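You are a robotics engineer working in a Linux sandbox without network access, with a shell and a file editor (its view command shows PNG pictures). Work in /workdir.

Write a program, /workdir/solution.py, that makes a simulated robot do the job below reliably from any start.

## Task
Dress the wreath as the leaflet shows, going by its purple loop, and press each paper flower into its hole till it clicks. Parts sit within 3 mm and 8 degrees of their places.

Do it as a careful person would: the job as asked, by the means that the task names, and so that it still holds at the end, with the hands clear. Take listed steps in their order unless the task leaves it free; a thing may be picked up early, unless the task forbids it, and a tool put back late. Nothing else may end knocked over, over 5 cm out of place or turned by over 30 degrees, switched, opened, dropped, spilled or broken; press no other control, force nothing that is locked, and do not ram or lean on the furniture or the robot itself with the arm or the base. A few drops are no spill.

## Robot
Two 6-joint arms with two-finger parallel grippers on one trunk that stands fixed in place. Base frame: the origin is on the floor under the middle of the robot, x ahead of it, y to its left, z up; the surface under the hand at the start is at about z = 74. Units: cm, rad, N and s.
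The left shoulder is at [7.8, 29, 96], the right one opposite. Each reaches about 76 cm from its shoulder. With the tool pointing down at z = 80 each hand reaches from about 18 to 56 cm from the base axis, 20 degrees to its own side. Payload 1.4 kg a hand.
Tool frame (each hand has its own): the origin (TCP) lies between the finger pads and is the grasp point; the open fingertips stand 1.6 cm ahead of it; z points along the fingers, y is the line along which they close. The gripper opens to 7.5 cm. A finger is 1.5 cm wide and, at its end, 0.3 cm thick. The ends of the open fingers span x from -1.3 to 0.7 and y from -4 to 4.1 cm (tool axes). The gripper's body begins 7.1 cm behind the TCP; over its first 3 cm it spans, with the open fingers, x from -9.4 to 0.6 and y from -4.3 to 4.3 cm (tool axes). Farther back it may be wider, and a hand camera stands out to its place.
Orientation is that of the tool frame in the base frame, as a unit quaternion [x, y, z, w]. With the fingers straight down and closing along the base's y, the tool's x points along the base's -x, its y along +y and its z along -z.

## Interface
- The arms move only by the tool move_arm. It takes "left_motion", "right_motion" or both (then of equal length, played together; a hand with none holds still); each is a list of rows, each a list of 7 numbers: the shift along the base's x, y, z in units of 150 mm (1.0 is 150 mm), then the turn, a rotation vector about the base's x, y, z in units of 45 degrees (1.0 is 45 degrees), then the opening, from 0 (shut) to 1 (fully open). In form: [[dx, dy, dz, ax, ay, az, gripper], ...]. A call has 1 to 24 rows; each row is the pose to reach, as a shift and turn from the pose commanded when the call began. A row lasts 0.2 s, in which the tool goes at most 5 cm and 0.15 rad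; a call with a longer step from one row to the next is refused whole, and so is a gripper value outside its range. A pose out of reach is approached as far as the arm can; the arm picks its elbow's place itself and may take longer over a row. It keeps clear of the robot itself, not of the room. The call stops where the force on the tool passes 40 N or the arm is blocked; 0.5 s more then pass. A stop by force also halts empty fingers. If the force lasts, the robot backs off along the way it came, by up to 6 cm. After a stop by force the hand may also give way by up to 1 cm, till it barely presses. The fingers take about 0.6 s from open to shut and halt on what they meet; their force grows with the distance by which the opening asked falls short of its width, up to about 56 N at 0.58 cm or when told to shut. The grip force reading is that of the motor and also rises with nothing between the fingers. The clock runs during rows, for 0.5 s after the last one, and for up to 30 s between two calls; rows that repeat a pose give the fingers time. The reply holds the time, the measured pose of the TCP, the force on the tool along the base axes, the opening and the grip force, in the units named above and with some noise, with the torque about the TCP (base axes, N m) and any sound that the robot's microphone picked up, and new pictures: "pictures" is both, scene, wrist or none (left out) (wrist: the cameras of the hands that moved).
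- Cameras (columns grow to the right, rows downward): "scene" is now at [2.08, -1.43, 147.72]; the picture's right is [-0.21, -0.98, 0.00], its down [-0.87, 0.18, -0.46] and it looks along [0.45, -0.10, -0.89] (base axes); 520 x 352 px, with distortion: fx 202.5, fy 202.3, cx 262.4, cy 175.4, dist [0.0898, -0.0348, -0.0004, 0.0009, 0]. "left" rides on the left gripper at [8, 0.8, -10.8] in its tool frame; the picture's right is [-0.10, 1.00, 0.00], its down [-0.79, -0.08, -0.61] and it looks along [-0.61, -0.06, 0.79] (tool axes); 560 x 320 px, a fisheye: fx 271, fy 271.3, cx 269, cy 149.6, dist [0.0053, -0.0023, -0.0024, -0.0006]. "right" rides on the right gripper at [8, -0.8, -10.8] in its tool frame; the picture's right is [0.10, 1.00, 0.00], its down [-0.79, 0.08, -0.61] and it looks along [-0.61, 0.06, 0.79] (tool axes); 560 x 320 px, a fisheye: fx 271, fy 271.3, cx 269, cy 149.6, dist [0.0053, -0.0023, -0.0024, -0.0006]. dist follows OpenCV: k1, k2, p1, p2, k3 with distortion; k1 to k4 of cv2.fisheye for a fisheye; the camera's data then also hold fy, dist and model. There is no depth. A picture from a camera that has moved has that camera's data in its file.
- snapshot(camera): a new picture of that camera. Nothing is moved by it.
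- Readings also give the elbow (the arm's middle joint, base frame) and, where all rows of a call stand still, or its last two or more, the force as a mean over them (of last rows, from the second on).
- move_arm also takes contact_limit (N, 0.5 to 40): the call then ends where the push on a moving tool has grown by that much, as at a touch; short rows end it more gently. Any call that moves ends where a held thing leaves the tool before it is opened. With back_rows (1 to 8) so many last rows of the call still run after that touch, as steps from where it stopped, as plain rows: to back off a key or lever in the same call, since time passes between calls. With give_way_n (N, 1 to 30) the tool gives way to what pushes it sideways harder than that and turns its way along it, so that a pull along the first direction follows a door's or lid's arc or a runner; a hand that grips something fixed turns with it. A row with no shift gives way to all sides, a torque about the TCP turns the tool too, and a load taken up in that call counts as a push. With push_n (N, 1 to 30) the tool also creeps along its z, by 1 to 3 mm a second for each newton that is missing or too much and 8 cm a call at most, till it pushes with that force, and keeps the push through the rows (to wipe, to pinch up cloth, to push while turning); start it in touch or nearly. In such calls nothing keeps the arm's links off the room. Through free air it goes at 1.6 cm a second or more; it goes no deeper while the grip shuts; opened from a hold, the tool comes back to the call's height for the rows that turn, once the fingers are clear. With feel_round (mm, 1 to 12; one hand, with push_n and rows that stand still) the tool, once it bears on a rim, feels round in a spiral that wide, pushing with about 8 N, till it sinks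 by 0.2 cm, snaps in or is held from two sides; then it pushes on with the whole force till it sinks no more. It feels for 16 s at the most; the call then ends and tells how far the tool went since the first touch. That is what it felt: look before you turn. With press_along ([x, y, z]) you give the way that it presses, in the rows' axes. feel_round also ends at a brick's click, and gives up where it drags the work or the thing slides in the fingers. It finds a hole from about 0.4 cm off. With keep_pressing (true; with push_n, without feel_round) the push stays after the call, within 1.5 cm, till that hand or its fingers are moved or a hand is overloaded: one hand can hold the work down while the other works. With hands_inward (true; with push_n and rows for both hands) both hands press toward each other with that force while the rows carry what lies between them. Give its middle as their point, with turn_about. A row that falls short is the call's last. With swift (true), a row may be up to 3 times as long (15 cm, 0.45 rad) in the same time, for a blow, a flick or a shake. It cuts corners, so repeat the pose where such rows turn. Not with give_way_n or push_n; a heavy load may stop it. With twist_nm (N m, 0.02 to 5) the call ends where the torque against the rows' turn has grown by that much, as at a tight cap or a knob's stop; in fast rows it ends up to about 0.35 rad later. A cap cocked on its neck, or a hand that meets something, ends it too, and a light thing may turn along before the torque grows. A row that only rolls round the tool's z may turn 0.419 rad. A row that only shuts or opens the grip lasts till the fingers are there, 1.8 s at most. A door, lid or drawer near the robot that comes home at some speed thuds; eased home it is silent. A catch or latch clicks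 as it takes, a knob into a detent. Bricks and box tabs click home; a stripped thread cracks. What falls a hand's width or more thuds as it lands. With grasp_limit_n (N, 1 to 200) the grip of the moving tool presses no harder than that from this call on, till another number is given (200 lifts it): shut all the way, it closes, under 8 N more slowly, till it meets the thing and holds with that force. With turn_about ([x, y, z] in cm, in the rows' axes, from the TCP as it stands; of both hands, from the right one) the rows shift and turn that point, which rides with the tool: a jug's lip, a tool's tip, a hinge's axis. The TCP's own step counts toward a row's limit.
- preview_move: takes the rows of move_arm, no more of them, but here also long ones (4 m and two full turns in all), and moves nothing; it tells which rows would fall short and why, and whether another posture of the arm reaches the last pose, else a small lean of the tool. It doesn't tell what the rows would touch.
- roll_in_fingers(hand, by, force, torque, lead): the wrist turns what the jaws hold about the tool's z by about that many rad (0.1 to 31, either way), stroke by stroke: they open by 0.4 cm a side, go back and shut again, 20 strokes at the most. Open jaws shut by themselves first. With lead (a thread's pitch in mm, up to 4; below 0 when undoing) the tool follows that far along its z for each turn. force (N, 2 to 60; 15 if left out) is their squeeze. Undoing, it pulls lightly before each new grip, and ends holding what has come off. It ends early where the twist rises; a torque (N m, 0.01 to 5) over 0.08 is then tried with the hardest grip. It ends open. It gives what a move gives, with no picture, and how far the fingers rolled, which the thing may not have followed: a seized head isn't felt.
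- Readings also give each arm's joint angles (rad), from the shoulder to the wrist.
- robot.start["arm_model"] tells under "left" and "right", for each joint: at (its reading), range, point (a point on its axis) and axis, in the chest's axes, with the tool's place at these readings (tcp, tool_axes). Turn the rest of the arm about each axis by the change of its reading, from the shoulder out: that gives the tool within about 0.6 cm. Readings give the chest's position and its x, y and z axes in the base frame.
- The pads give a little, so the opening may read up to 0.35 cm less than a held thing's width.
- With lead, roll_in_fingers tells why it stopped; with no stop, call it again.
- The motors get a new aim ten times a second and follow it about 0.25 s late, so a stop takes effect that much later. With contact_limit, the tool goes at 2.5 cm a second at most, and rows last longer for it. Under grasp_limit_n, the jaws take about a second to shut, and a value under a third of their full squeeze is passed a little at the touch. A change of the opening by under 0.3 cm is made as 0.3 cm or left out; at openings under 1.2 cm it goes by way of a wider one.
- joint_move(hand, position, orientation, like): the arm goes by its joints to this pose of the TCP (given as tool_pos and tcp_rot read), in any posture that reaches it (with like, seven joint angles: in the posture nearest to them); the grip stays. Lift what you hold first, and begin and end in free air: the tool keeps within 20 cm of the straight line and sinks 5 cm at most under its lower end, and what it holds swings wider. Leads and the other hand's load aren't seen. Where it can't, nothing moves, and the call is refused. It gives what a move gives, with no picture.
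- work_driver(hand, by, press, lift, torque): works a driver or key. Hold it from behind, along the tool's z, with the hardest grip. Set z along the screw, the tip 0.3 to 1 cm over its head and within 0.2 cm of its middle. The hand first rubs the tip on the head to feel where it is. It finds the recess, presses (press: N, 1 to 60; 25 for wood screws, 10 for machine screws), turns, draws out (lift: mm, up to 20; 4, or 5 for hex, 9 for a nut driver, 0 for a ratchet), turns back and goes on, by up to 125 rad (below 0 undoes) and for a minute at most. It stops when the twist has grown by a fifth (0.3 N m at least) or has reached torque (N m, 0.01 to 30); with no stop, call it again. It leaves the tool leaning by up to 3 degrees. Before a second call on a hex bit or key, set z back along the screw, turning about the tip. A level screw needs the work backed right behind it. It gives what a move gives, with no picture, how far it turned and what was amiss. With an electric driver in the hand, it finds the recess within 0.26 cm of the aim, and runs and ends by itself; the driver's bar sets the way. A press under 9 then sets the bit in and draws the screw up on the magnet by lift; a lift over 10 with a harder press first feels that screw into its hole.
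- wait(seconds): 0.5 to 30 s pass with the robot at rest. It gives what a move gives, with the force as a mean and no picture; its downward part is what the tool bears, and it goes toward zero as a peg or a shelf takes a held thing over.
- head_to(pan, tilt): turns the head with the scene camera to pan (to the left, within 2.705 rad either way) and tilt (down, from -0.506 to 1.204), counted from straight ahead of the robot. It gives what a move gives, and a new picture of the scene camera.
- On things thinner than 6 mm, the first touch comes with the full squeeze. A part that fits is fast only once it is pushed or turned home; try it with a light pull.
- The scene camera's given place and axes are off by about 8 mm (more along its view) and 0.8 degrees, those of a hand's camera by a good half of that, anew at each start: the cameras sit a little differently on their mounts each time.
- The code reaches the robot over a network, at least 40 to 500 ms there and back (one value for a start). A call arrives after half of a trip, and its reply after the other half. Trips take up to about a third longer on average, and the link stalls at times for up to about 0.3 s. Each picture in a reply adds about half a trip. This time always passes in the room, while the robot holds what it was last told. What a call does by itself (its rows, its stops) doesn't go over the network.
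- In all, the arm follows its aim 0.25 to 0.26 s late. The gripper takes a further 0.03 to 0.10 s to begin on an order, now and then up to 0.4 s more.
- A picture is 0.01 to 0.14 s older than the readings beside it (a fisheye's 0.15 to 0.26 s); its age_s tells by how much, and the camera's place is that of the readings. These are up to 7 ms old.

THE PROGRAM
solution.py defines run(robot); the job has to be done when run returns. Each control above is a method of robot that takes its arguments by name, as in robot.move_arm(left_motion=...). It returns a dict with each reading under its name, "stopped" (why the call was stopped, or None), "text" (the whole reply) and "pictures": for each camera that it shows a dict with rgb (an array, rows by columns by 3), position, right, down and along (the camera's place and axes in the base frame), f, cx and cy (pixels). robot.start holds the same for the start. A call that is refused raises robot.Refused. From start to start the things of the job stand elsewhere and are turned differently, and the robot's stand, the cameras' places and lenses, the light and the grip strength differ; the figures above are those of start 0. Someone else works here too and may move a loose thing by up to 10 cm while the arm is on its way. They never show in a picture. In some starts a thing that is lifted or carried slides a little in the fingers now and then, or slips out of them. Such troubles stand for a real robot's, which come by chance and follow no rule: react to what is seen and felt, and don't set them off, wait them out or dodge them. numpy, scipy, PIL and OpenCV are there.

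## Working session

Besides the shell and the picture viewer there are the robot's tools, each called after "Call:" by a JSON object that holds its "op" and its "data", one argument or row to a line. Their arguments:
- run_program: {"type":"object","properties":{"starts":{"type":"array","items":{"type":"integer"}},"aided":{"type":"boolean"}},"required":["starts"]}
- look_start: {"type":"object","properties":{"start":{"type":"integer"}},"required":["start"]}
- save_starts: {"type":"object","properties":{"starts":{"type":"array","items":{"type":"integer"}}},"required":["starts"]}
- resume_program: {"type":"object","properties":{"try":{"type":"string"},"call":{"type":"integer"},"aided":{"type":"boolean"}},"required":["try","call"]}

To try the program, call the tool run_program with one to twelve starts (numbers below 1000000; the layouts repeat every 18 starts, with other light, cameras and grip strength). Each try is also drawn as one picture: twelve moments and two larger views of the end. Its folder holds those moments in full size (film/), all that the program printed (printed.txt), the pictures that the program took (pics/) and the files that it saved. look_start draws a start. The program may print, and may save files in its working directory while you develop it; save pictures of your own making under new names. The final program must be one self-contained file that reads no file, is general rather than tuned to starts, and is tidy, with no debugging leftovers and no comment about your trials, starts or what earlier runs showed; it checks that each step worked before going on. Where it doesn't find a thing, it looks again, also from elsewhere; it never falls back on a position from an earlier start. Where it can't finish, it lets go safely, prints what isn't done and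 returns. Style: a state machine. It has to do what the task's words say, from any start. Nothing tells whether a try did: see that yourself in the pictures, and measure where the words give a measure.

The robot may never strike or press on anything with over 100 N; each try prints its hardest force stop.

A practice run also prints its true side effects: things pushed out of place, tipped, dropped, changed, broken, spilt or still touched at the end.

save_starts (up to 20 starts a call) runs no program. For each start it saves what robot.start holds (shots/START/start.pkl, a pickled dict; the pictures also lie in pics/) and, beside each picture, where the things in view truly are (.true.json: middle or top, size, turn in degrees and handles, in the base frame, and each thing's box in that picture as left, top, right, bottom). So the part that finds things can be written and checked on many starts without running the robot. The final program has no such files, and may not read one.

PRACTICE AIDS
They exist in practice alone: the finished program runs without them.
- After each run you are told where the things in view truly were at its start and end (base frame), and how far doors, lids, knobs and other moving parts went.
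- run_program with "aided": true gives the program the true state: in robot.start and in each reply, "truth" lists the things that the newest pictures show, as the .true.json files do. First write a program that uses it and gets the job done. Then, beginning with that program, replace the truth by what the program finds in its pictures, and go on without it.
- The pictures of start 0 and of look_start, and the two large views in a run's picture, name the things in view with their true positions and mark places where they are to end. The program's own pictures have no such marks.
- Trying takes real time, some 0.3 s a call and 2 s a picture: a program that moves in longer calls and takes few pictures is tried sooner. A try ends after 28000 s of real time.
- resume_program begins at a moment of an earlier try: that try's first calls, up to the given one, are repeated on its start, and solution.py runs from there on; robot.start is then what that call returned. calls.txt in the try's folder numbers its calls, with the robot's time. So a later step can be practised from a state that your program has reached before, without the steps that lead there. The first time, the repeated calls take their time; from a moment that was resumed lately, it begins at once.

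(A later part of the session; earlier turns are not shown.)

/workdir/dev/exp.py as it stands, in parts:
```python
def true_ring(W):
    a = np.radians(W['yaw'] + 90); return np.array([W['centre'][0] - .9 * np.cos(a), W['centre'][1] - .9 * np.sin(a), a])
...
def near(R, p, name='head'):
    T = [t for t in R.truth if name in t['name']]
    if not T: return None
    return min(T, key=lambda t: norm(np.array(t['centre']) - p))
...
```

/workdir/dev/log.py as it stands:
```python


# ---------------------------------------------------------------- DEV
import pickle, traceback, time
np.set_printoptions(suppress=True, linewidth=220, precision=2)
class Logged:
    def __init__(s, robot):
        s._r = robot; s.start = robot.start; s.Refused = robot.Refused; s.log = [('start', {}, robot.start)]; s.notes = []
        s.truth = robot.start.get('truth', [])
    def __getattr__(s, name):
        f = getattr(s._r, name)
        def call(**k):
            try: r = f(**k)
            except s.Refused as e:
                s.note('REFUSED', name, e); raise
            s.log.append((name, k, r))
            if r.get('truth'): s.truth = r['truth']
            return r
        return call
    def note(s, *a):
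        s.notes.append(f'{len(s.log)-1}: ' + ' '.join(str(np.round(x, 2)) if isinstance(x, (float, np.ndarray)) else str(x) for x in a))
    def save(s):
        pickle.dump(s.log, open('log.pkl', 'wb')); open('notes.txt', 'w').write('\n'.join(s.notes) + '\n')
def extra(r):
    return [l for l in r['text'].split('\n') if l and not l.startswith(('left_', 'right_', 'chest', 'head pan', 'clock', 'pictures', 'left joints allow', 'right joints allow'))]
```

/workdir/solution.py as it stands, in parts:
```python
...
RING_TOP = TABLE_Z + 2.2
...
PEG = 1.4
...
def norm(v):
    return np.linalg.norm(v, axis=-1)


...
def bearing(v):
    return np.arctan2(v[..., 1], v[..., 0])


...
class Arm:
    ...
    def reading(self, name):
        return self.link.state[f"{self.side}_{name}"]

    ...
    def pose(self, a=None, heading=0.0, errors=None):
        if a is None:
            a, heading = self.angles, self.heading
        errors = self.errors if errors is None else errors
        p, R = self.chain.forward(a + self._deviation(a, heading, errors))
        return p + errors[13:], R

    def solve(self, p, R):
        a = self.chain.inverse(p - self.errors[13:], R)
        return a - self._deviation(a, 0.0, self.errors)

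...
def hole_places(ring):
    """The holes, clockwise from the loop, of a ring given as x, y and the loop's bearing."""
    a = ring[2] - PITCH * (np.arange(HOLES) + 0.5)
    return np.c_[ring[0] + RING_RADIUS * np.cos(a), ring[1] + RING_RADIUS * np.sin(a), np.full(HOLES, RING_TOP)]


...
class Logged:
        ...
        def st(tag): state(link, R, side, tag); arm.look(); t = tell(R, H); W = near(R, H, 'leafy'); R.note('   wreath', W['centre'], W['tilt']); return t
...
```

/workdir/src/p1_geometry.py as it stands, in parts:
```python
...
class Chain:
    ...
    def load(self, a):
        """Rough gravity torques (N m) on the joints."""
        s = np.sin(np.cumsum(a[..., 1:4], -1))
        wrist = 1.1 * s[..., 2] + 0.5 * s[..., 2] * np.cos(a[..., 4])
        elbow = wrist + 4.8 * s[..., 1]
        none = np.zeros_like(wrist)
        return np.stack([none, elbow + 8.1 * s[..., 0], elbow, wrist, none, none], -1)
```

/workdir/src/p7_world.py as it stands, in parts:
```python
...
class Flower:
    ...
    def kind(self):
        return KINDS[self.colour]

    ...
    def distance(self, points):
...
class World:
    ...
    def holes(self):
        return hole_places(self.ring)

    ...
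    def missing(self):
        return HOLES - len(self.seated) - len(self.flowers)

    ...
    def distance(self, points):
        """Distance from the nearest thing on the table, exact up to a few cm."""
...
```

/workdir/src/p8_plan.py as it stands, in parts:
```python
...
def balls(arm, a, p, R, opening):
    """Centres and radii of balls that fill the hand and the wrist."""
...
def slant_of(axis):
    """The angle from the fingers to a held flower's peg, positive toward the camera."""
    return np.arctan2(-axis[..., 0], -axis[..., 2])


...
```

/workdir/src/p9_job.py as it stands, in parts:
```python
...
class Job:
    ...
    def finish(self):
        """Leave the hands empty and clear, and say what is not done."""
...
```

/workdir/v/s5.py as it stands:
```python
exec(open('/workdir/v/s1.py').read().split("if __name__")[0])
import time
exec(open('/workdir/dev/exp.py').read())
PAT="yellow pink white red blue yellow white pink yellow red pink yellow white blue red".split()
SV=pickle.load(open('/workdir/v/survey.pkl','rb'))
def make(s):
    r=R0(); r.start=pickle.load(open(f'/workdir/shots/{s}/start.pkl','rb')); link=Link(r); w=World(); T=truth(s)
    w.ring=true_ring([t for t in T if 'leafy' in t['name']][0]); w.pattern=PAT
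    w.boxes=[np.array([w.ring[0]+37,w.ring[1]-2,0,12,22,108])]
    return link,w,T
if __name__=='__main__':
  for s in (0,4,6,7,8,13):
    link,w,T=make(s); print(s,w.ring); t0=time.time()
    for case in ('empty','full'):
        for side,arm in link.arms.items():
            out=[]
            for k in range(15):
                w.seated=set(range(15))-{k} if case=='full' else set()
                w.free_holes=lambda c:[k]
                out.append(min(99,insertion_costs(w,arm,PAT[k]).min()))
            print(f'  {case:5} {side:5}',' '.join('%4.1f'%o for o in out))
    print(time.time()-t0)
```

```bash
cd /workdir; export OMP_NUM_THREADS=1; (python3 v/s6.py 10 1 2 3 4 5 6 7 8 > /tmp/a0.txt 2>&1) & (python3 v/s6.py 10 9 10 11 12 14 15 16 17 > /tmp/a1.txt 2>&1); wait; cat /tmp/a0.txt /tmp/a1.txt; cat v/tr.py; cat dev/e9.py | head -120
```

```text
== 1 [40.5  -2.43  3.11] seated 15 relays 2 steps 17
== 2 [44.3  -2.84 -0.07] seated 15 relays 5 steps 20
   red [ 37. -41.] t180 r cost 11.6 lean -40 side -0 sl 140 skew 0 d1.1 gap 0.38@1 -> lay [ 37. -35.  78.] t101 cost 6.7 (0.5s 1.1s)
   whi [ 57. -32.] t102 r cost 11.8 lean -11 side -10 sl -114 skew -3 d1.2 gap 0.01@14 -> lay [ 39. -35.  78.] t74 cost 2.2 (0.3s 1.4s)
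== 3 [42.6  7.1  0. ] seated 15 relays 6 steps 21
   yel [45. 49.] t180 l cost 11.2 lean -38 side 0 sl 142 skew -0 d0.9 gap 0.49@14 -> lay [41.  9. 76.] t114 cost 7.2 (0.4s 1.0s)
   yel [52. 24.] t180 l cost 11.1 lean -38 side 0 sl 142 skew -0 d0.9 gap 0.46@14 -> lay [41.  9. 76.] t114 cost 7.2 (0.4s 1.0s)
   red [ 24. -21.] t180 l cost 12.2 lean 49 side 0 sl -131 skew -0 d0.9 gap 0.11@13 -> lay [38. 34. 76.] t101 cost 6.9 (0.5s 1.1s)
== 4 [43.83 -5.    1.61] seated 15 relays 2 steps 17
   whi [ 66. -28.] t63 r cost 13.5 lean 42 side 11 sl -12 skew -24 d1.0 gap 0.15@13 -> lay [ 40. -39.  78.] t63 cost 1.0 (0.3s 1.1s)
== 5 [42.6 -2.9  0. ] seated 15 relays 3 steps 18
== 6 [50.7   1.87  0.03] seated 15 relays 2 steps 17
== 7 [ 46.7  -17.96   0.07] seated 15 relays 2 steps 17
== 8 [48.2   5.38 -0.09] seated 15 relays 4 steps 31
   red [ 34. -37.] t180 r cost 11.6 lean -40 side 0 sl 140 skew -0 d1.1 gap 0.39@14 -> lay [ 40. -29.  78.] t101 cost 6.7 (0.5s 1.0s)
   yel [75. 22.] t0 l cost 63.7 lean 36 side 0 sl 36 skew 0 d0.6 gap -4.27@30 -> hole 0 5.4
== 9 [ 47.6 -12.9   0. ] seated 15 relays 2 steps 17
Traceback (most recent call last):
  File "/workdir/v/s6.py", line 40, in <module>
    for s in map(int,sys.argv[2:]): sim(s)
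                                    ~~~^^^
  File "/workdir/v/s6.py", line 6, in sim
    v=scene(s); w.boards=[b+np.r_[sv['true'][:2]-sv['ring'][:2],0] for b in sv['boards']]
                                                                            ~~^^^^^^^^^^
TypeError: 'NoneType' object is not subscriptable
import json,pickle,numpy as np
def truth(s):
    T={}
    for c in ['scene','left','right']:
        for t in json.load(open(f'/workdir/shots/{s}/pics/000_{c}.true.json'))['things']:
            T[(t['name'],tuple(t['centre']))]=t
    return list(T.values())
def insertion(link, R, side, t, ring, k, offsets):
    arm = link.arms[side]; fp = np.array(t['centre']); M = stance(bearing(fp - arm.chain.base), np.radians(30)); foot, top = t['foot_top_z']
    arm.set_grip(7.5, rest=0); g = np.r_[fp[:2], top - 1.3]; hop(arm, arm.solve(g + [0, 0, 9], M), rest=3); arm.look(); t = tell(R, fp)
    if t['tilt']: return
    fp = np.array(t['centre']); g = np.r_[fp[:2], top - 1.3]; R.note('=====', side, t['name'], fp, foot)
    arm.line(g, M, step=1.2, rest=2); state(link, R, side, 'down'); arm.look(); tell(R, fp)
    arm.set_grip(0, rest=6, grasp_limit_n=20); state(link, R, side, 'grip'); v = arm.look(); t = tell(R, fp)
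    p, M1 = arm.pose(); tip = M1.T @ (np.r_[t['centre'][:2], foot] - p); tip[1] = 0; tip -= M1.T @ UP * -.3; ax = M1.T @ UP; R.note('tip in tool', tip)
    arm.line(g + [0, 0, 9], M, step=2)
    H = hole_places(ring)[k]; M = stance(bearing(H - arm.chain.base), np.radians(30)); fwd = unit((H - arm.chain.base) * [1, 1, 0]); left = np.cross(UP, fwd)
    hop(arm, arm.solve(H + [0, 0, 7] - M @ tip, M)); arm.line(H + [0, 0, 1.2] + .6 * fwd - M @ tip, M, step=1.5, rest=2); e1 = np.eye(6)[1]; inside = False
    for off in offsets:
        v = arm.look(); p, M1 = arm.pose(); W = near(R, p, 'leafy'); Hs = hole_places(true_ring(W))
        px, _, q = locate_peg(v, p + M1 @ tip, M1 @ ax); tip2 = M1.T @ (v.position + v.rays(px) * norm(p + M1 @ tip - v.position) - p)
        E = v.on_level(find_eyelets(v), RING_TOP); D = E[:, None] - Hs; j = norm(D).argmin(1); D = D[np.arange(len(E)), j]; w = (norm(D) < 1) / (1 + norm(E - Hs[k]) ** 2)
        H = Hs[k] + w @ D / w.sum(); R.note('--- off', off, 'tip moved', tip2 - tip, q, 'eyelet-H', H - Hs[k], k in j); tip = tip2
        aim = H + off[0] * fwd + off[1] * left
        for _ in range(2):
            p, M1 = arm.pose(); J = arm.jacobian(tip); x = np.linalg.solve(J[:, [1, 3, 4]], aim - p - M1 @ tip)
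            rest = arm.land(np.array([0, 0, 0, x[1], x[2], 0]), .002)
        R.note('landed', rest[3:5] * 1000, 'height', float((p + M1 @ tip)[2] - RING_TOP))
        p, M1 = arm.pose(); J = arm.jacobian(tip); goal = (RING_TOP - .8 - (p + M1 @ tip)[2]) / J[2, 1]
        a0 = arm.angles; arm.send([a0 + e1 * goal * f + arm._lead(a0, e1) for f in (0, .25, .5, .75, 1)], rest=2)
        state(link, R, side, 'stroke'); p, M1 = arm.pose(); d = p + M1 @ tip - H; R.note('tip - H (fwd,left,up)', np.array([d @ fwd, d @ left, d[2]]), 'joints moved', (arm.angles - a0) * 1000, goal * 1000)
        v = arm.look(); t = tell(R, H); inside = t['centre'][2] - t['size'][2] / 2 < RING_TOP - .35 and t['tilt'] < 15
        if inside: break
        px, _, q = locate_peg(v, p + M1 @ tip, M1 @ ax); s = v.on_level(px, RING_TOP); tip2 = M1.T @ (s - p); R.note('touch: seen', np.array([(s - H) @ fwd, (s - H) @ left]), 'tip change', tip2 - tip, q)
        a0 = arm.angles; arm.send([a0 - e1 * .025 + arm._lead(a0, -e1)] * 2, rest=2)
    if inside:
        for f in (3, 6, 9, 12, 16, 20, 25):
            arm.press(tip, [np.array([0, 0, -f * u]) for u in (.8, 1)], rest=3); state(link, R, side, f'press {f}'); click = 'click' in link.state['text']; arm.look(); tell(R, H)
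            if click: break
        arm.press(tip, [np.array([0, 0, -f * u]) for u in (.5, 0)], rest=1); state(link, R, side, 'eased')
    arm.set_grip(6.5); p, _ = arm.pose(); arm.line(p + [0, 0, 8], step=2, rest=2); arm.look(); tell(R, H)

def run(robot):
    R = Logged(robot)
    try:
        link = restore(R, '010_start3', 281); park(link, 'right'); side = 'left'; arm = link.arms[side]; H = np.array([42.2, 17.8, 76.8])
        def st(tag): state(link, R, side, tag); arm.look(); t = tell(R, H); W = near(R, H, 'leafy'); R.note('   wreath', W['centre'], W['tilt']); return t
        arm.set_grip(0); M = stance(bearing(H - arm.chain.base), np.radians(10)); tip = np.array([0, 0, 1.6]); g = H + [0, 0, 2.4] - M @ tip
        hop(arm, arm.solve(g + [0, 0, 5], M), rest=2); H = np.array(st('over')['centre']); g = H + [0, 0, 2.4] - M @ tip; arm.line(g, M, step=.6, rest=2); st('on top')
        for f in (6, 10, 15, 20, 25, 31):
            arm.press(tip, [np.array([0, 0, -f * u]) for u in (.8, 1)], rest=4); c = 'heard' in link.state['text']; st(f'top {f}')
            if c: break
        arm.line(g + [0, 0, 6], M, step=2, rest=2); H = np.array(st('up')['centre']); arm.set_grip(7.5)
        M = stance(bearing(H - arm.chain.base), np.radians(30)); g = H + [0, 0, .9]; arm.line(g + [0, 0, 5], M); arm.line(g, M, rest=2); arm.set_grip(0, rest=6, grasp_limit_n=20); st('gripped')
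        for dz in (.6, 1.2, 0):
            arm.line(g + [0, 0, dz], M, step=.3, rest=3); st(f'pull {dz}')
        arm.set_grip(6.5); arm.line(g + [0, 0, 8], step=2, rest=2); st('released'); park(link, side)
        side = 'right'; arm = link.arms[side]; H = np.array([46.9, -2.3, 77]); t = near(R, H); ring = true_ring(near(R, H, 'leafy'))
        insertion(link, R, side, t, ring, 1, [(0, 0), (-.2, 0), (.2, 0), (0, .2), (0, -.2)])
        H = np.array(near(R, hole_places(ring)[1])['centre']); M = stance(bearing(H - arm.chain.base), np.radians(30)); g = H + [0, 0, 1.2]; arm.set_grip(7.5); arm.line(g, M, rest=2); arm.set_grip(0, rest=6, grasp_limit_n=20); st('gripped')
        for dz in (.6, 1.2, 0):
            arm.line(g + [0, 0, dz], M, step=.3, rest=3); st(f'pull {dz}')
        arm.set_grip(6.5); arm.line(g + [0, 0, 8], step=2, rest=2); st('released')
    except Exception: R.note(traceback.format_exc())
    finally: R.save()
```

```bash
cd /workdir; df -h . | tail -1; du -sh runs; ls runs; ls runs/010_start3/pics | head -20; ls runs/010_start3/pics | wc -l; head -12 runs/010_start3/calls.txt; python3 - <<'E'
import pickle,cv2,numpy as np
L=pickle.load(open('/workdir/runs/010_start3/log.pkl','rb'))
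print([ (i,list(e[2]['pictures'])) for i,e in enumerate(L) if e[2].get('pictures')][:12])
for t in L[0][2]['truth']: print(t)
E
```

```text
/dev/vda        252G  2.1G   80G   3% /
653M	runs
002_start1
003_start0
005_start3
005_start5
006_start12
006_start13
006_start3
006_start5
007_start12
008_start12
008_start7
009_start12
009_start5
010_start13
010_start3
011_start3
012_start3
000_left.json
000_left.png
000_right.json
000_right.png
000_scene.json
000_scene.png
006_scene.json
006_scene.png
007_scene.json
007_scene.png
008_scene.json
008_scene.png
009_scene.json
009_scene.png
012_left.json
012_left.png
014_left.json
014_left.png
017_left.json
017_left.png
208
1 0.9 s joint_move
2 1.9 s joint_move
3 4.9 s move_arm
4 7.8 s move_arm
5 9.2 s head_to
6 10.9 s head_to
7 13.1 s head_to
8 14.8 s head_to
9 20.3 s move_arm
10 20.5 s snapshot
11 23.3 s move_arm
12 23.5 s snapshot
[(0, ['scene', 'right', 'left']), (5, ['scene']), (6, ['scene']), (7, ['scene']), (8, ['scene']), (10, ['left']), (12, ['left']), (14, ['left']), (16, ['left']), (18, ['left']), (20, ['left']), (22, ['left'])]
{'name': 'leafy wreath ring', 'centre': [43.5, 7.1, 75.2], 'size': [31.3, 33.3, 2.4], 'yaw': -90.0, 'tilt': 0, 'foot_top_z': [74.0, 76.4]}
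{'name': 'peony head', 'centre': [25.5, 29.3, 76.5], 'size': [4.8, 4.8, 5.0], 'yaw': 165.0, 'tilt': 0, 'foot_top_z': [74.0, 79.0]}
{'name': 'rose head', 'centre': [27.4, -33.5, 75.2], 'size': [3.8, 3.8, 4.7], 'yaw': 96.0, 'tilt': 63, 'foot_top_z': [72.5, 78.0]}
{'name': 'chrysanthemum head', 'centre': [51.0, -32.5, 76.2], 'size': [3.9, 3.9, 4.4], 'yaw': -128.0, 'tilt': 0, 'foot_top_z': [74.0, 78.4]}
{'name': 'hydrangea head', 'centre': [40.2, 52.8, 76.6], 'size': [4.6, 4.6, 5.2], 'yaw': -50.0, 'tilt': 0, 'foot_top_z': [74.0, 79.2]}
{'name': 'rose head', 'centre': [24.0, -20.7, 76.3], 'size': [3.8, 3.8, 4.7], 'yaw': -177.0, 'tilt': 180, 'foot_top_z': [74.0, 78.7]}
{'name': 'rose head', 'centre': [34.1, 26.1, 75.2], 'size': [3.8, 3.8, 4.7], 'yaw': -78.0, 'tilt': 63, 'foot_top_z': [72.5, 78.0]}
{'name': 'peony head', 'centre': [37.6, -12.2, 75.5], 'size': [4.8, 4.8, 5.0], 'yaw': -60.0, 'tilt': 56, 'foot_top_z': [71.7, 79.3]}
{'name': 'chrysanthemum head', 'centre': [61.1, 28.1, 76.2], 'size': [3.9, 3.9, 4.4], 'yaw': 28.0, 'tilt': 0, 'foot_top_z': [74.0, 78.4]}
{'name': 'rose head', 'centre': [38.0, 45.3, 75.2], 'size': [3.8, 3.8, 4.7], 'yaw': 9.0, 'tilt': 63, 'foot_top_z': [72.5, 78.0]}
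{'name': 'hydrangea head', 'centre': [40.1, -28.5, 75.6], 'size': [4.6, 4.6, 5.2], 'yaw': 180.0, 'tilt': 56, 'foot_top_z': [71.8, 79.3]}
{'name': 'rose head', 'centre': [36.6, -38.4, 75.2], 'size': [3.8, 3.8, 4.7], 'yaw': 99.0, 'tilt': 63, 'foot_top_z': [72.5, 78.0]}
{'name': 'chrysanthemum head', 'centre': [45.1, 48.6, 76.2], 'size': [3.9, 3.9, 4.4], 'yaw': 116.0, 'tilt': 180, 'foot_top_z': [74.0, 78.4]}
{'name': 'peony head', 'centre': [61.6, -18.0, 76.5], 'size': [4.8, 4.8, 5.0], 'yaw': 68.0, 'tilt': 0, 'foot_top_z': [74.0, 79.0]}
{'name': 'rose head', 'centre': [25.6, 40.1, 75.2], 'size': [3.8, 3.8, 4.7], 'yaw': -119.0, 'tilt': 63, 'foot_top_z': [72.5, 78.0]}
{'name': 'chrysanthemum head', 'centre': [51.7, 23.6, 76.2], 'size': [3.9, 3.9, 4.4], 'yaw': -29.0, 'tilt': 180, 'foot_top_z': [74.0, 78.4]}
```

```bash
cd /workdir; cat > dev/watch.py <<'E'


import io, copy, zlib
class _Pick(pickle.Pickler):
    def persistent_id(s, o):
        if isinstance(o, Logged): return 'robot'
        if isinstance(o, type) and o.__name__ in ('Job', 'Link', 'Arm', 'Chain', 'World', 'Flower', 'Glimpse', 'Grasp', 'Kind', 'View'): return o.__name__
def freeze(job):
    b = io.BytesIO(); st = job.link.state; job.link.state = {k: v for k, v in st.items() if k != 'pictures'}
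    _Pick(b).dump(job); job.link.state = st
    return zlib.compress(b.getvalue(), 1)
def thaw(data, R):
    class U(pickle.Unpickler):
        def persistent_load(s, n): return R if n == 'robot' else globals()[n]
    return U(io.BytesIO(zlib.decompress(data))).load()
def hook(owner, name):
    def deco(f):
        old = owner[name] if isinstance(owner, dict) else getattr(owner, name)
        new = lambda *a, **k: f(old, *a, **k)
        new.__name__ = name
        if isinstance(owner, dict): owner[name] = new
        else: setattr(owner, name, new)
    return deco
deg = lambda x: int(round(float(np.degrees(x))))
def fl(f):
    return f'{f.colour} {f.waist.round(1)} ' + ('?' if f.axis is None else f't{deg(np.arccos(np.clip(f.axis[2], -1, 1)))} az{deg(bearing(f.axis))}') + f' tries {f.tries}'
def hd(h): return f'waist {h.waist.round(2)} slant {deg(slant_of(h.axis))} skew {deg(np.arcsin(h.axis[1]))} tip {h.tip.round(2)}'
def tr(R, p):
    t = near(R, p)
    return 'truth none' if not t else f"truth {t['name'][:5]} {t['centre']} t{t['tilt']}"
def watch(R):
    G = globals()
    @hook(Job, 'locate')
    def _(old, s):
        ok = old(s); f = s.flower
        c = f.waist if f.axis is None else f.tip + f.kind.height / 2 * f.axis
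        R.note('   locate', ok, len(s.glimpses), fl(f), 'centre', c.round(1), tr(R, c)); return ok
    @hook(G, 'fit_flower')
    def _(old, *a):
        r = old(*a); R.note('   fit t', deg(np.arccos(r[1][2])), r[0], 'shifts', norm(r[2]), 'like', float(r[3])); return r
    @hook(G, 'plan_grasp')
    def _(old, w, arm, f, *a, **k):
        g = old(w, arm, f, *a, **k); ax = f.axis @ g.R; c, r = balls(arm, arm.solve(g.p, g.R), g.p, g.R, g.opening); gap = w.distance(c) - r
        R.note('   grasp', arm.side, 'cost', float(g.cost), 'head/lean/side', [deg(x) for x in g.numbers[:3]], g.numbers[3:], 'slant', deg(slant_of(ax)), 'skew', deg(np.arcsin(ax[1])), 'gap', float(gap.min()), gap.argmin()); return g
    @hook(G, 'plan_lay_down')
    def _(old, w, arm, h, *a):
        r = old(w, arm, h, *a); R.note('   lay', float(r[0]), r[1] + r[2] @ h.waist, 'tilt', deg(np.arccos((r[2] @ h.axis)[2])), 'az', deg(bearing(r[2] @ h.axis))); return r
    @hook(G, 'see_hold')
    def _(old, v, h):
        r = old(v, h); n = r[0] if isinstance(r, tuple) else r; p, M = v.arm.pose(); c = p + M @ (n.tip + n.kind.height / 2 * n.axis)
        R.note('   hold', hd(h), '->', hd(n), 'o', v.arm.opening, 'tilt', deg(np.arccos((M @ n.axis)[2])), c.round(1), tr(R, c)); return r
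    @hook(G, 'see_peg')
    def _(old, v, h):
        r = old(v, h); R.note('   peg moved', r[0].tip - h.tip, 'clarity', float(r[1])); return r
    @hook(G, 'peg_shows')
    def _(old, v, h):
        r = old(v, h); p, M = v.arm.pose(); R.note('   peg shows', r, 'tip z', float((p + M @ h.tip)[2] - RING_TOP), tr(R, p), 'rest z', RING_TOP + h.kind.height / 2); return r
    @hook(G, 'fit_arm')
    def _(old, arm, sights, *a):
        r = old(arm, sights, *a); R.note('   calib', arm.side, len(sights), r[0], float(r[1]), np.degrees(arm.errors[:6]), arm.errors[6:9], arm.errors[13:]); return r
    @hook(World, 'note_eyelets')
    def _(old, s, v, k):
        b = s.ring; r = old(s, v, k); W = near(R, np.zeros(3), 'leafy')
        R.note('   eyelets', None if r is None else r - s.holes[k], 'ring', s.ring, 'moved', s.ring - b, 'true', W and true_ring(W)); return r
    @hook(Job, 'stroke')
    def _(old, s, aim):
        R.aim = aim; r = old(s, aim); p, M = s.arm.pose(); R.note('   stroke stop-aim', r - aim, 'tilt', deg(np.arccos((M @ s.hold.axis)[2])), 'F', s.arm.reading('wrist_force')); return r
    @hook(Probing, 'aim')
    def _(old, s):
        r = old(s); R.note('   probe', r); return r
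    @hook(Arm, 'land')
    def _(old, s, *a, **k):
        n = len(R.log); r = old(s, *a, **k); R.note('   land', len(R.log) - n, (r[3:5] * 1000).round(1)); return r
    @hook(Link, 'call')
    def _(old, s, control, **k):
        r = old(s, control, **k); e = extra(r) if 'clock' in r else []
        if e or r.get('stopped'): R.note('   !!', control, r.get('stopped') or '', e)
        return r
def drive(R, job, state, until=None):
    R.frozen = []; t0 = time.process_time()
    try:
        for _ in range(600):
            name = state.__name__; R.frozen.append((len(R.log) - 1, name, freeze(job)))
            R.note(name.upper(), 'clock', job.link.state['clock'], job.arm.side, fl(job.flower) if job.flower else '', 'hole', job.hole, 'cpu', round(time.process_time() - t0))
            state = state(); w = job.world
            if name == 'prepare': R.note('   pattern', w.pattern == "yellow pink white red blue yellow white pink yellow red pink yellow white blue red".split(), 'ring', w.ring, 'shift', job.scene_shift, 'boxes', w.boxes)
            if name == 'survey':
                R.note('   seated', len(w.seated), 'missing', w.missing(), 'ring', w.ring, 'boards', np.array(w.boards).ravel())
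                T = [t for t in R.truth if 'head' in t['name']]; W = near(R, np.zeros(3), 'leafy')
                if W:
                    H = hole_places(true_ring(W))
                    for f in w.flowers:
                        if norm((np.array(near(R, f.waist)['centre']) - f.waist)[:2]) > 3: R.note('   ghost', fl(f))
                    for k in w.seated:
                        t = near(R, H[k])
                        if norm((np.array(t['centre']) - H[k])[:2]) > .35 or t['tilt'] > 6 or abs(t['centre'][2] - t['size'][2] / 2 - RING_TOP + PEG) > .2: R.note('   BAD SEAT', k, H[k], t)
            if state is None or (until and until(job, name)): break
        job.finish()
    except Exception: R.note(traceback.format_exc()); print(traceback.format_exc())
    finally:
        R.note('END seated', len(job.world.seated), 'clock', job.link.state['clock']); R.save(); pickle.dump(R.frozen, open('frozen.pkl', 'wb'))
def resume(R, run, call):
    i, name, data = [f for f in pickle.load(open(f'/workdir/runs/{run}/frozen.pkl', 'rb')) if f[0] == call][0]
    job = thaw(data, R); return job, getattr(job, name)
E
cat > dev/e10.py <<'E'
def run(robot):
    R = Logged(robot); watch(R); job = Job(R)
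    drive(R, job, job.prepare, lambda j, n: n == 'survey' and j.link.state['clock'] > 520)
E
cat > dev/mk.sh <<'E'
#!/bin/bash
cd /workdir; cat src/p*.py dev/log.py dev/exp.py dev/watch.py "$@" > solution.py; python3 -m py_compile solution.py
E
dev/mk.sh dev/e10.py; python3 -m pyflakes solution.py 2>/dev/null | head
```

```text
(no output)
```

Call:
{"op": "run_program", "data": {
  "starts": [0,3,13,7],
  "aided": true
}}

```text
start 0: the program ran to its end; ended at 523 s after 245 calls; force stops 0; side effects: none; picture: runs/013_start0/film.png
truly, at the start (base frame, cm): leafy wreath ring middle [39.1, -11.9, 75.2], turned -88.0 degrees; peony head middle [55.8, 21.3, 76.5], turned 144.0 degrees; rose head middle [49.1, -53.8, 75.2], turned 94.0 degrees; chrysanthemum head middle [62.0, -38.4, 76.2], turned 137.0 degrees; hydrangea head middle [30.1, 27.7, 76.6], turned -4.0 degrees; rose head middle [23.9, -55.2, 75.2], turned -127.0 degrees; rose head middle [39.2, 27.6, 75.2], turned -9.0 degrees; peony head middle [48.7, -33.1, 76.5], turned -136.0 degrees; chrysanthemum head middle [20.1, 8.4, 76.2], turned -178.0 degrees; rose head middle [33.3, 19.7, 77.1], turned -90.0 degrees; hydrangea head middle [52.2, -47.0, 76.6], turned 178.0 degrees; rose head middle [19.3, -43.3, 75.2], turned -95.0 degrees; chrysanthemum head middle [56.0, 12.2, 76.2], turned -117.0 degrees; peony head middle [32.5, -55.5, 76.5], turned -72.0 degrees; rose head middle [22.4, 22.1, 76.2], turned 170.0 degrees; chrysanthemum head middle [42.6, 8.5, 76.2], turned 31.0 degrees
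truly, at the end (base frame, cm): leafy wreath ring middle [39.1, -11.9, 75.2], turned -88.0 degrees; peony head middle [55.8, 21.3, 76.5], turned 144.0 degrees; rose head middle [49.1, -53.8, 75.2], turned 94.0 degrees; chrysanthemum head middle [62.0, -38.4, 76.2], turned 137.0 degrees; hydrangea head middle [29.7, 26.4, 75.6], turned -3.0 degrees; rose head middle [37.8, -42.0, 77.4], turned -134.0 degrees; rose head middle [39.2, 27.6, 75.2], turned -9.0 degrees; peony head middle [48.7, -33.1, 76.5], turned -136.0 degrees; chrysanthemum head middle [20.1, 8.4, 76.2], turned -178.0 degrees; rose head middle [33.3, 19.7, 77.1], turned -87.0 degrees; hydrangea head middle [35.0, -22.4, 77.1], turned -105.0 degrees; rose head middle [19.3, -43.3, 75.2], turned -95.0 degrees; chrysanthemum head middle [56.0, 12.2, 76.2], turned -117.0 degrees; peony head middle [32.5, -55.5, 76.5], turned -72.0 degrees; rose head middle [31.5, 43.9, 75.2], turned 53.0 degrees; chrysanthemum head middle [42.6, 8.5, 76.2], turned 31.0 degrees
Not done: holes [1, 2, 3, 4, 6, 7, 8, 9, 10, 11, 12, 13, 14, 15], counted clockwise from the loop.

start 3: the program ran to its end; ended at 557 s after 287 calls; force stops 0; side effects: none; picture: runs/013_start3/film.png
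truly, at the start (base frame, cm): leafy wreath ring middle [43.5, 7.1, 75.2], turned -90.0 degrees; peony head middle [25.5, 29.3, 76.5], turned 165.0 degrees; rose head middle [27.4, -33.5, 75.2], turned 96.0 degrees; chrysanthemum head middle [51.0, -32.5, 76.2], turned -128.0 degrees; hydrangea head middle [40.2, 52.8, 76.6], turned -50.0 degrees; rose head middle [24.0, -20.7, 76.3], turned -177.0 degrees; rose head middle [34.1, 26.1, 75.2], turned -78.0 degrees; peony head middle [37.6, -12.2, 75.5], turned -60.0 degrees; chrysanthemum head middle [61.1, 28.1, 76.2], turned 28.0 degrees; rose head middle [38.0, 45.3, 75.2], turned 9.0 degrees; hydrangea head middle [40.1, -28.5, 75.6], turned 180.0 degrees; rose head middle [36.6, -38.4, 75.2], turned 99.0 degrees; chrysanthemum head middle [45.1, 48.6, 76.2], turned 116.0 degrees; peony head middle [61.6, -18.0, 76.5], turned 68.0 degrees; rose head middle [25.6, 40.1, 75.2], turned -119.0 degrees; chrysanthemum head middle [51.7, 23.6, 76.2], turned -29.0 degrees
truly, at the end (base frame, cm): leafy wreath ring middle [43.3, 7.1, 75.2], turned -90.0 degrees; peony head middle [39.9, 31.5, 77.7], turned 127.0 degrees; rose head middle [46.3, -16.6, 77.4], turned 137.0 degrees; chrysanthemum head middle [51.0, -32.5, 76.2], turned -128.0 degrees; hydrangea head middle [40.2, 52.8, 76.6], turned -50.0 degrees; rose head middle [24.0, -20.7, 76.3], turned -177.0 degrees; rose head middle [34.1, 26.1, 75.2], turned -78.0 degrees; peony head middle [37.6, -12.2, 75.5], turned -60.0 degrees; chrysanthemum head middle [61.1, 28.1, 76.2], turned 28.0 degrees; rose head middle [38.0, 45.3, 75.2], turned 9.0 degrees; hydrangea head middle [40.1, -28.5, 75.6], turned 180.0 degrees; rose head middle [36.6, -38.4, 75.2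], turned 99.0 degrees; chrysanthemum head middle [45.1, 48.6, 76.2], turned 116.0 degrees; peony head middle [61.6, -18.0, 76.5], turned 68.0 degrees; rose head middle [52.9, 9.3, 76.8], turned 165.0 degrees; chrysanthemum head middle [51.7, 23.6, 76.2], turned -29.0 degrees
Not done: holes [1, 2, 3, 4, 5, 6, 7, 8, 9, 10, 11, 12, 13, 14], counted clockwise from the loop.

start 13: the program ran to its end; ended at 538 s after 275 calls; force stops 0; side effects: none; picture: runs/013_start13/film.png
truly, at the start (base frame, cm): leafy wreath ring middle [39.7, 7.2, 75.2], turned -90.0 degrees; peony head middle [44.6, 45.0, 76.5], turned 179.0 degrees; rose head middle [43.5, -34.8, 75.2], turned -105.0 degrees; chrysanthemum head middle [20.1, -18.1, 76.2], turned 67.0 degrees; hydrangea head middle [44.8, 34.8, 77.4], turned -99.0 degrees; rose head middle [17.9, -9.5, 75.2], turned -91.0 degrees; rose head middle [53.2, 35.6, 75.2], turned -166.0 degrees; peony head middle [30.4, -33.0, 76.5], turned 76.0 degrees; chrysanthemum head middle [24.8, 18.9, 76.1], turned 121.0 degrees; rose head middle [35.1, 45.7, 75.2], turned 159.0 degrees; hydrangea head middle [48.1, -25.7, 77.4], turned -90.0 degrees; rose head middle [32.0, -14.7, 76.2], turned 132.0 degrees; chrysanthemum head middle [37.5, 35.9, 77.0], turned -99.0 degrees; peony head middle [55.0, -15.8, 76.5], turned 40.0 degrees; rose head middle [22.0, 44.7, 75.2], turned -75.0 degrees; chrysanthemum head middle [62.6, 42.0, 76.2], turned 126.0 degrees
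truly, at the end (base frame, cm): leafy wreath ring middle [39.7, 7.2, 75.2], turned -90.0 degrees; peony head middle [44.6, 45.0, 76.5], turned 179.0 degrees; rose head middle [43.5, -34.8, 75.2], turned -105.0 degrees; chrysanthemum head middle [20.1, -18.1, 76.2], turned 67.0 degrees; hydrangea head middle [44.9, 33.6, 77.4], turned -102.0 degrees; rose head middle [53.2, 35.6, 75.2], turned -166.0 degrees; peony head middle [30.4, -33.0, 76.5], turned 76.0 degrees; chrysanthemum head middle [29.1, 24.4, 75.4], turned 9.0 degrees; rose head middle [35.1, 45.7, 75.2], turned 159.0 degrees; hydrangea head middle [48.1, -25.7, 77.4], turned -90.0 degrees; rose head middle [32.0, -14.7, 76.2], turned 132.0 degrees; chrysanthemum head middle [37.6, 35.2, 77.0], turned -84.0 degrees; peony head middle [55.0, -15.8, 76.5], turned 40.0 degrees; rose head middle [53.9, 30.1, 75.2], turned 97.0 degrees; chrysanthemum head middle [62.6, 42.0, 76.2], turned 126.0 degrees; flower block middle [33.2, 32.4, 75.1], turned -103.0 degrees
Not done: holes [1, 2, 3, 4, 5, 6, 7, 8, 9, 10, 11, 12, 13, 14, 15], counted clockwise from the loop.

start 7: the program ran to its end; ended at 602 s after 274 calls; force stops 0; side effects: none; picture: runs/013_start7/film.png
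truly, at the start (base frame, cm): leafy wreath ring middle [47.6, -17.9, 75.2], turned -86.0 degrees; peony head middle [36.3, 26.0, 76.5], turned 107.0 degrees; rose head middle [56.4, -60.2, 75.2], turned -70.0 degrees; chrysanthemum head middle [40.6, -40.3, 77.0], turned 110.0 degrees; hydrangea head middle [66.8, 12.8, 76.6], turned -57.0 degrees; rose head middle [57.1, -39.5, 76.2], turned 52.0 degrees; rose head middle [47.0, 3.7, 76.2], turned -115.0 degrees; peony head middle [69.5, -46.6, 76.5], turned 5.0 degrees; chrysanthemum head middle [62.2, 3.4, 76.2], turned 116.0 degrees; rose head middle [28.8, 2.5, 75.2], turned -174.0 degrees; hydrangea head middle [40.2, -63.5, 76.6], turned -143.0 degrees; rose head middle [30.7, -46.2, 75.2], turned 118.0 degrees; chrysanthemum head middle [43.7, 20.8, 76.2], turned -179.0 degrees; peony head middle [68.8, -55.4, 76.5], turned 145.0 degrees; rose head middle [30.2, 14.7, 75.2], turned -120.0 degrees; chrysanthemum head middle [52.0, 25.8, 76.2], turned -15.0 degrees
truly, at the end (base frame, cm): leafy wreath ring middle [47.5, -17.5, 75.2], turned -85.0 degrees; peony head middle [36.3, 26.0, 76.5], turned 107.0 degrees; rose head middle [56.4, -60.2, 75.2], turned -70.0 degrees; chrysanthemum head middle [57.2, -18.9, 76.8], turned 57.0 degrees; hydrangea head middle [66.8, 12.8, 76.6], turned -57.0 degrees; rose head middle [56.7, -39.2, 76.1], turned 105.0 degrees; rose head middle [47.0, 3.7, 76.2], turned -114.0 degrees; peony head middle [69.5, -46.6, 76.5], turned 5.0 degrees; chrysanthemum head middle [62.2, 3.4, 76.2], turned 116.0 degrees; rose head middle [46.9, -28.8, 77.1], turned -151.0 degrees; hydrangea head middle [40.2, -63.5, 76.6], turned -143.0 degrees; rose head middle [30.7, -46.2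, 75.2], turned 118.0 degrees; chrysanthemum head middle [43.7, 20.8, 76.2], turned -179.0 degrees; peony head middle [68.8, -55.4, 76.5], turned 145.0 degrees; rose head middle [30.2, 14.7, 75.2], turned -120.0 degrees; chrysanthemum head middle [52.0, 25.8, 76.2], turned -15.0 degrees
Not done: holes [1, 2, 3, 4, 5, 6, 7, 8, 9, 10, 11, 12, 13, 14, 15], counted clockwise from the loop.
```

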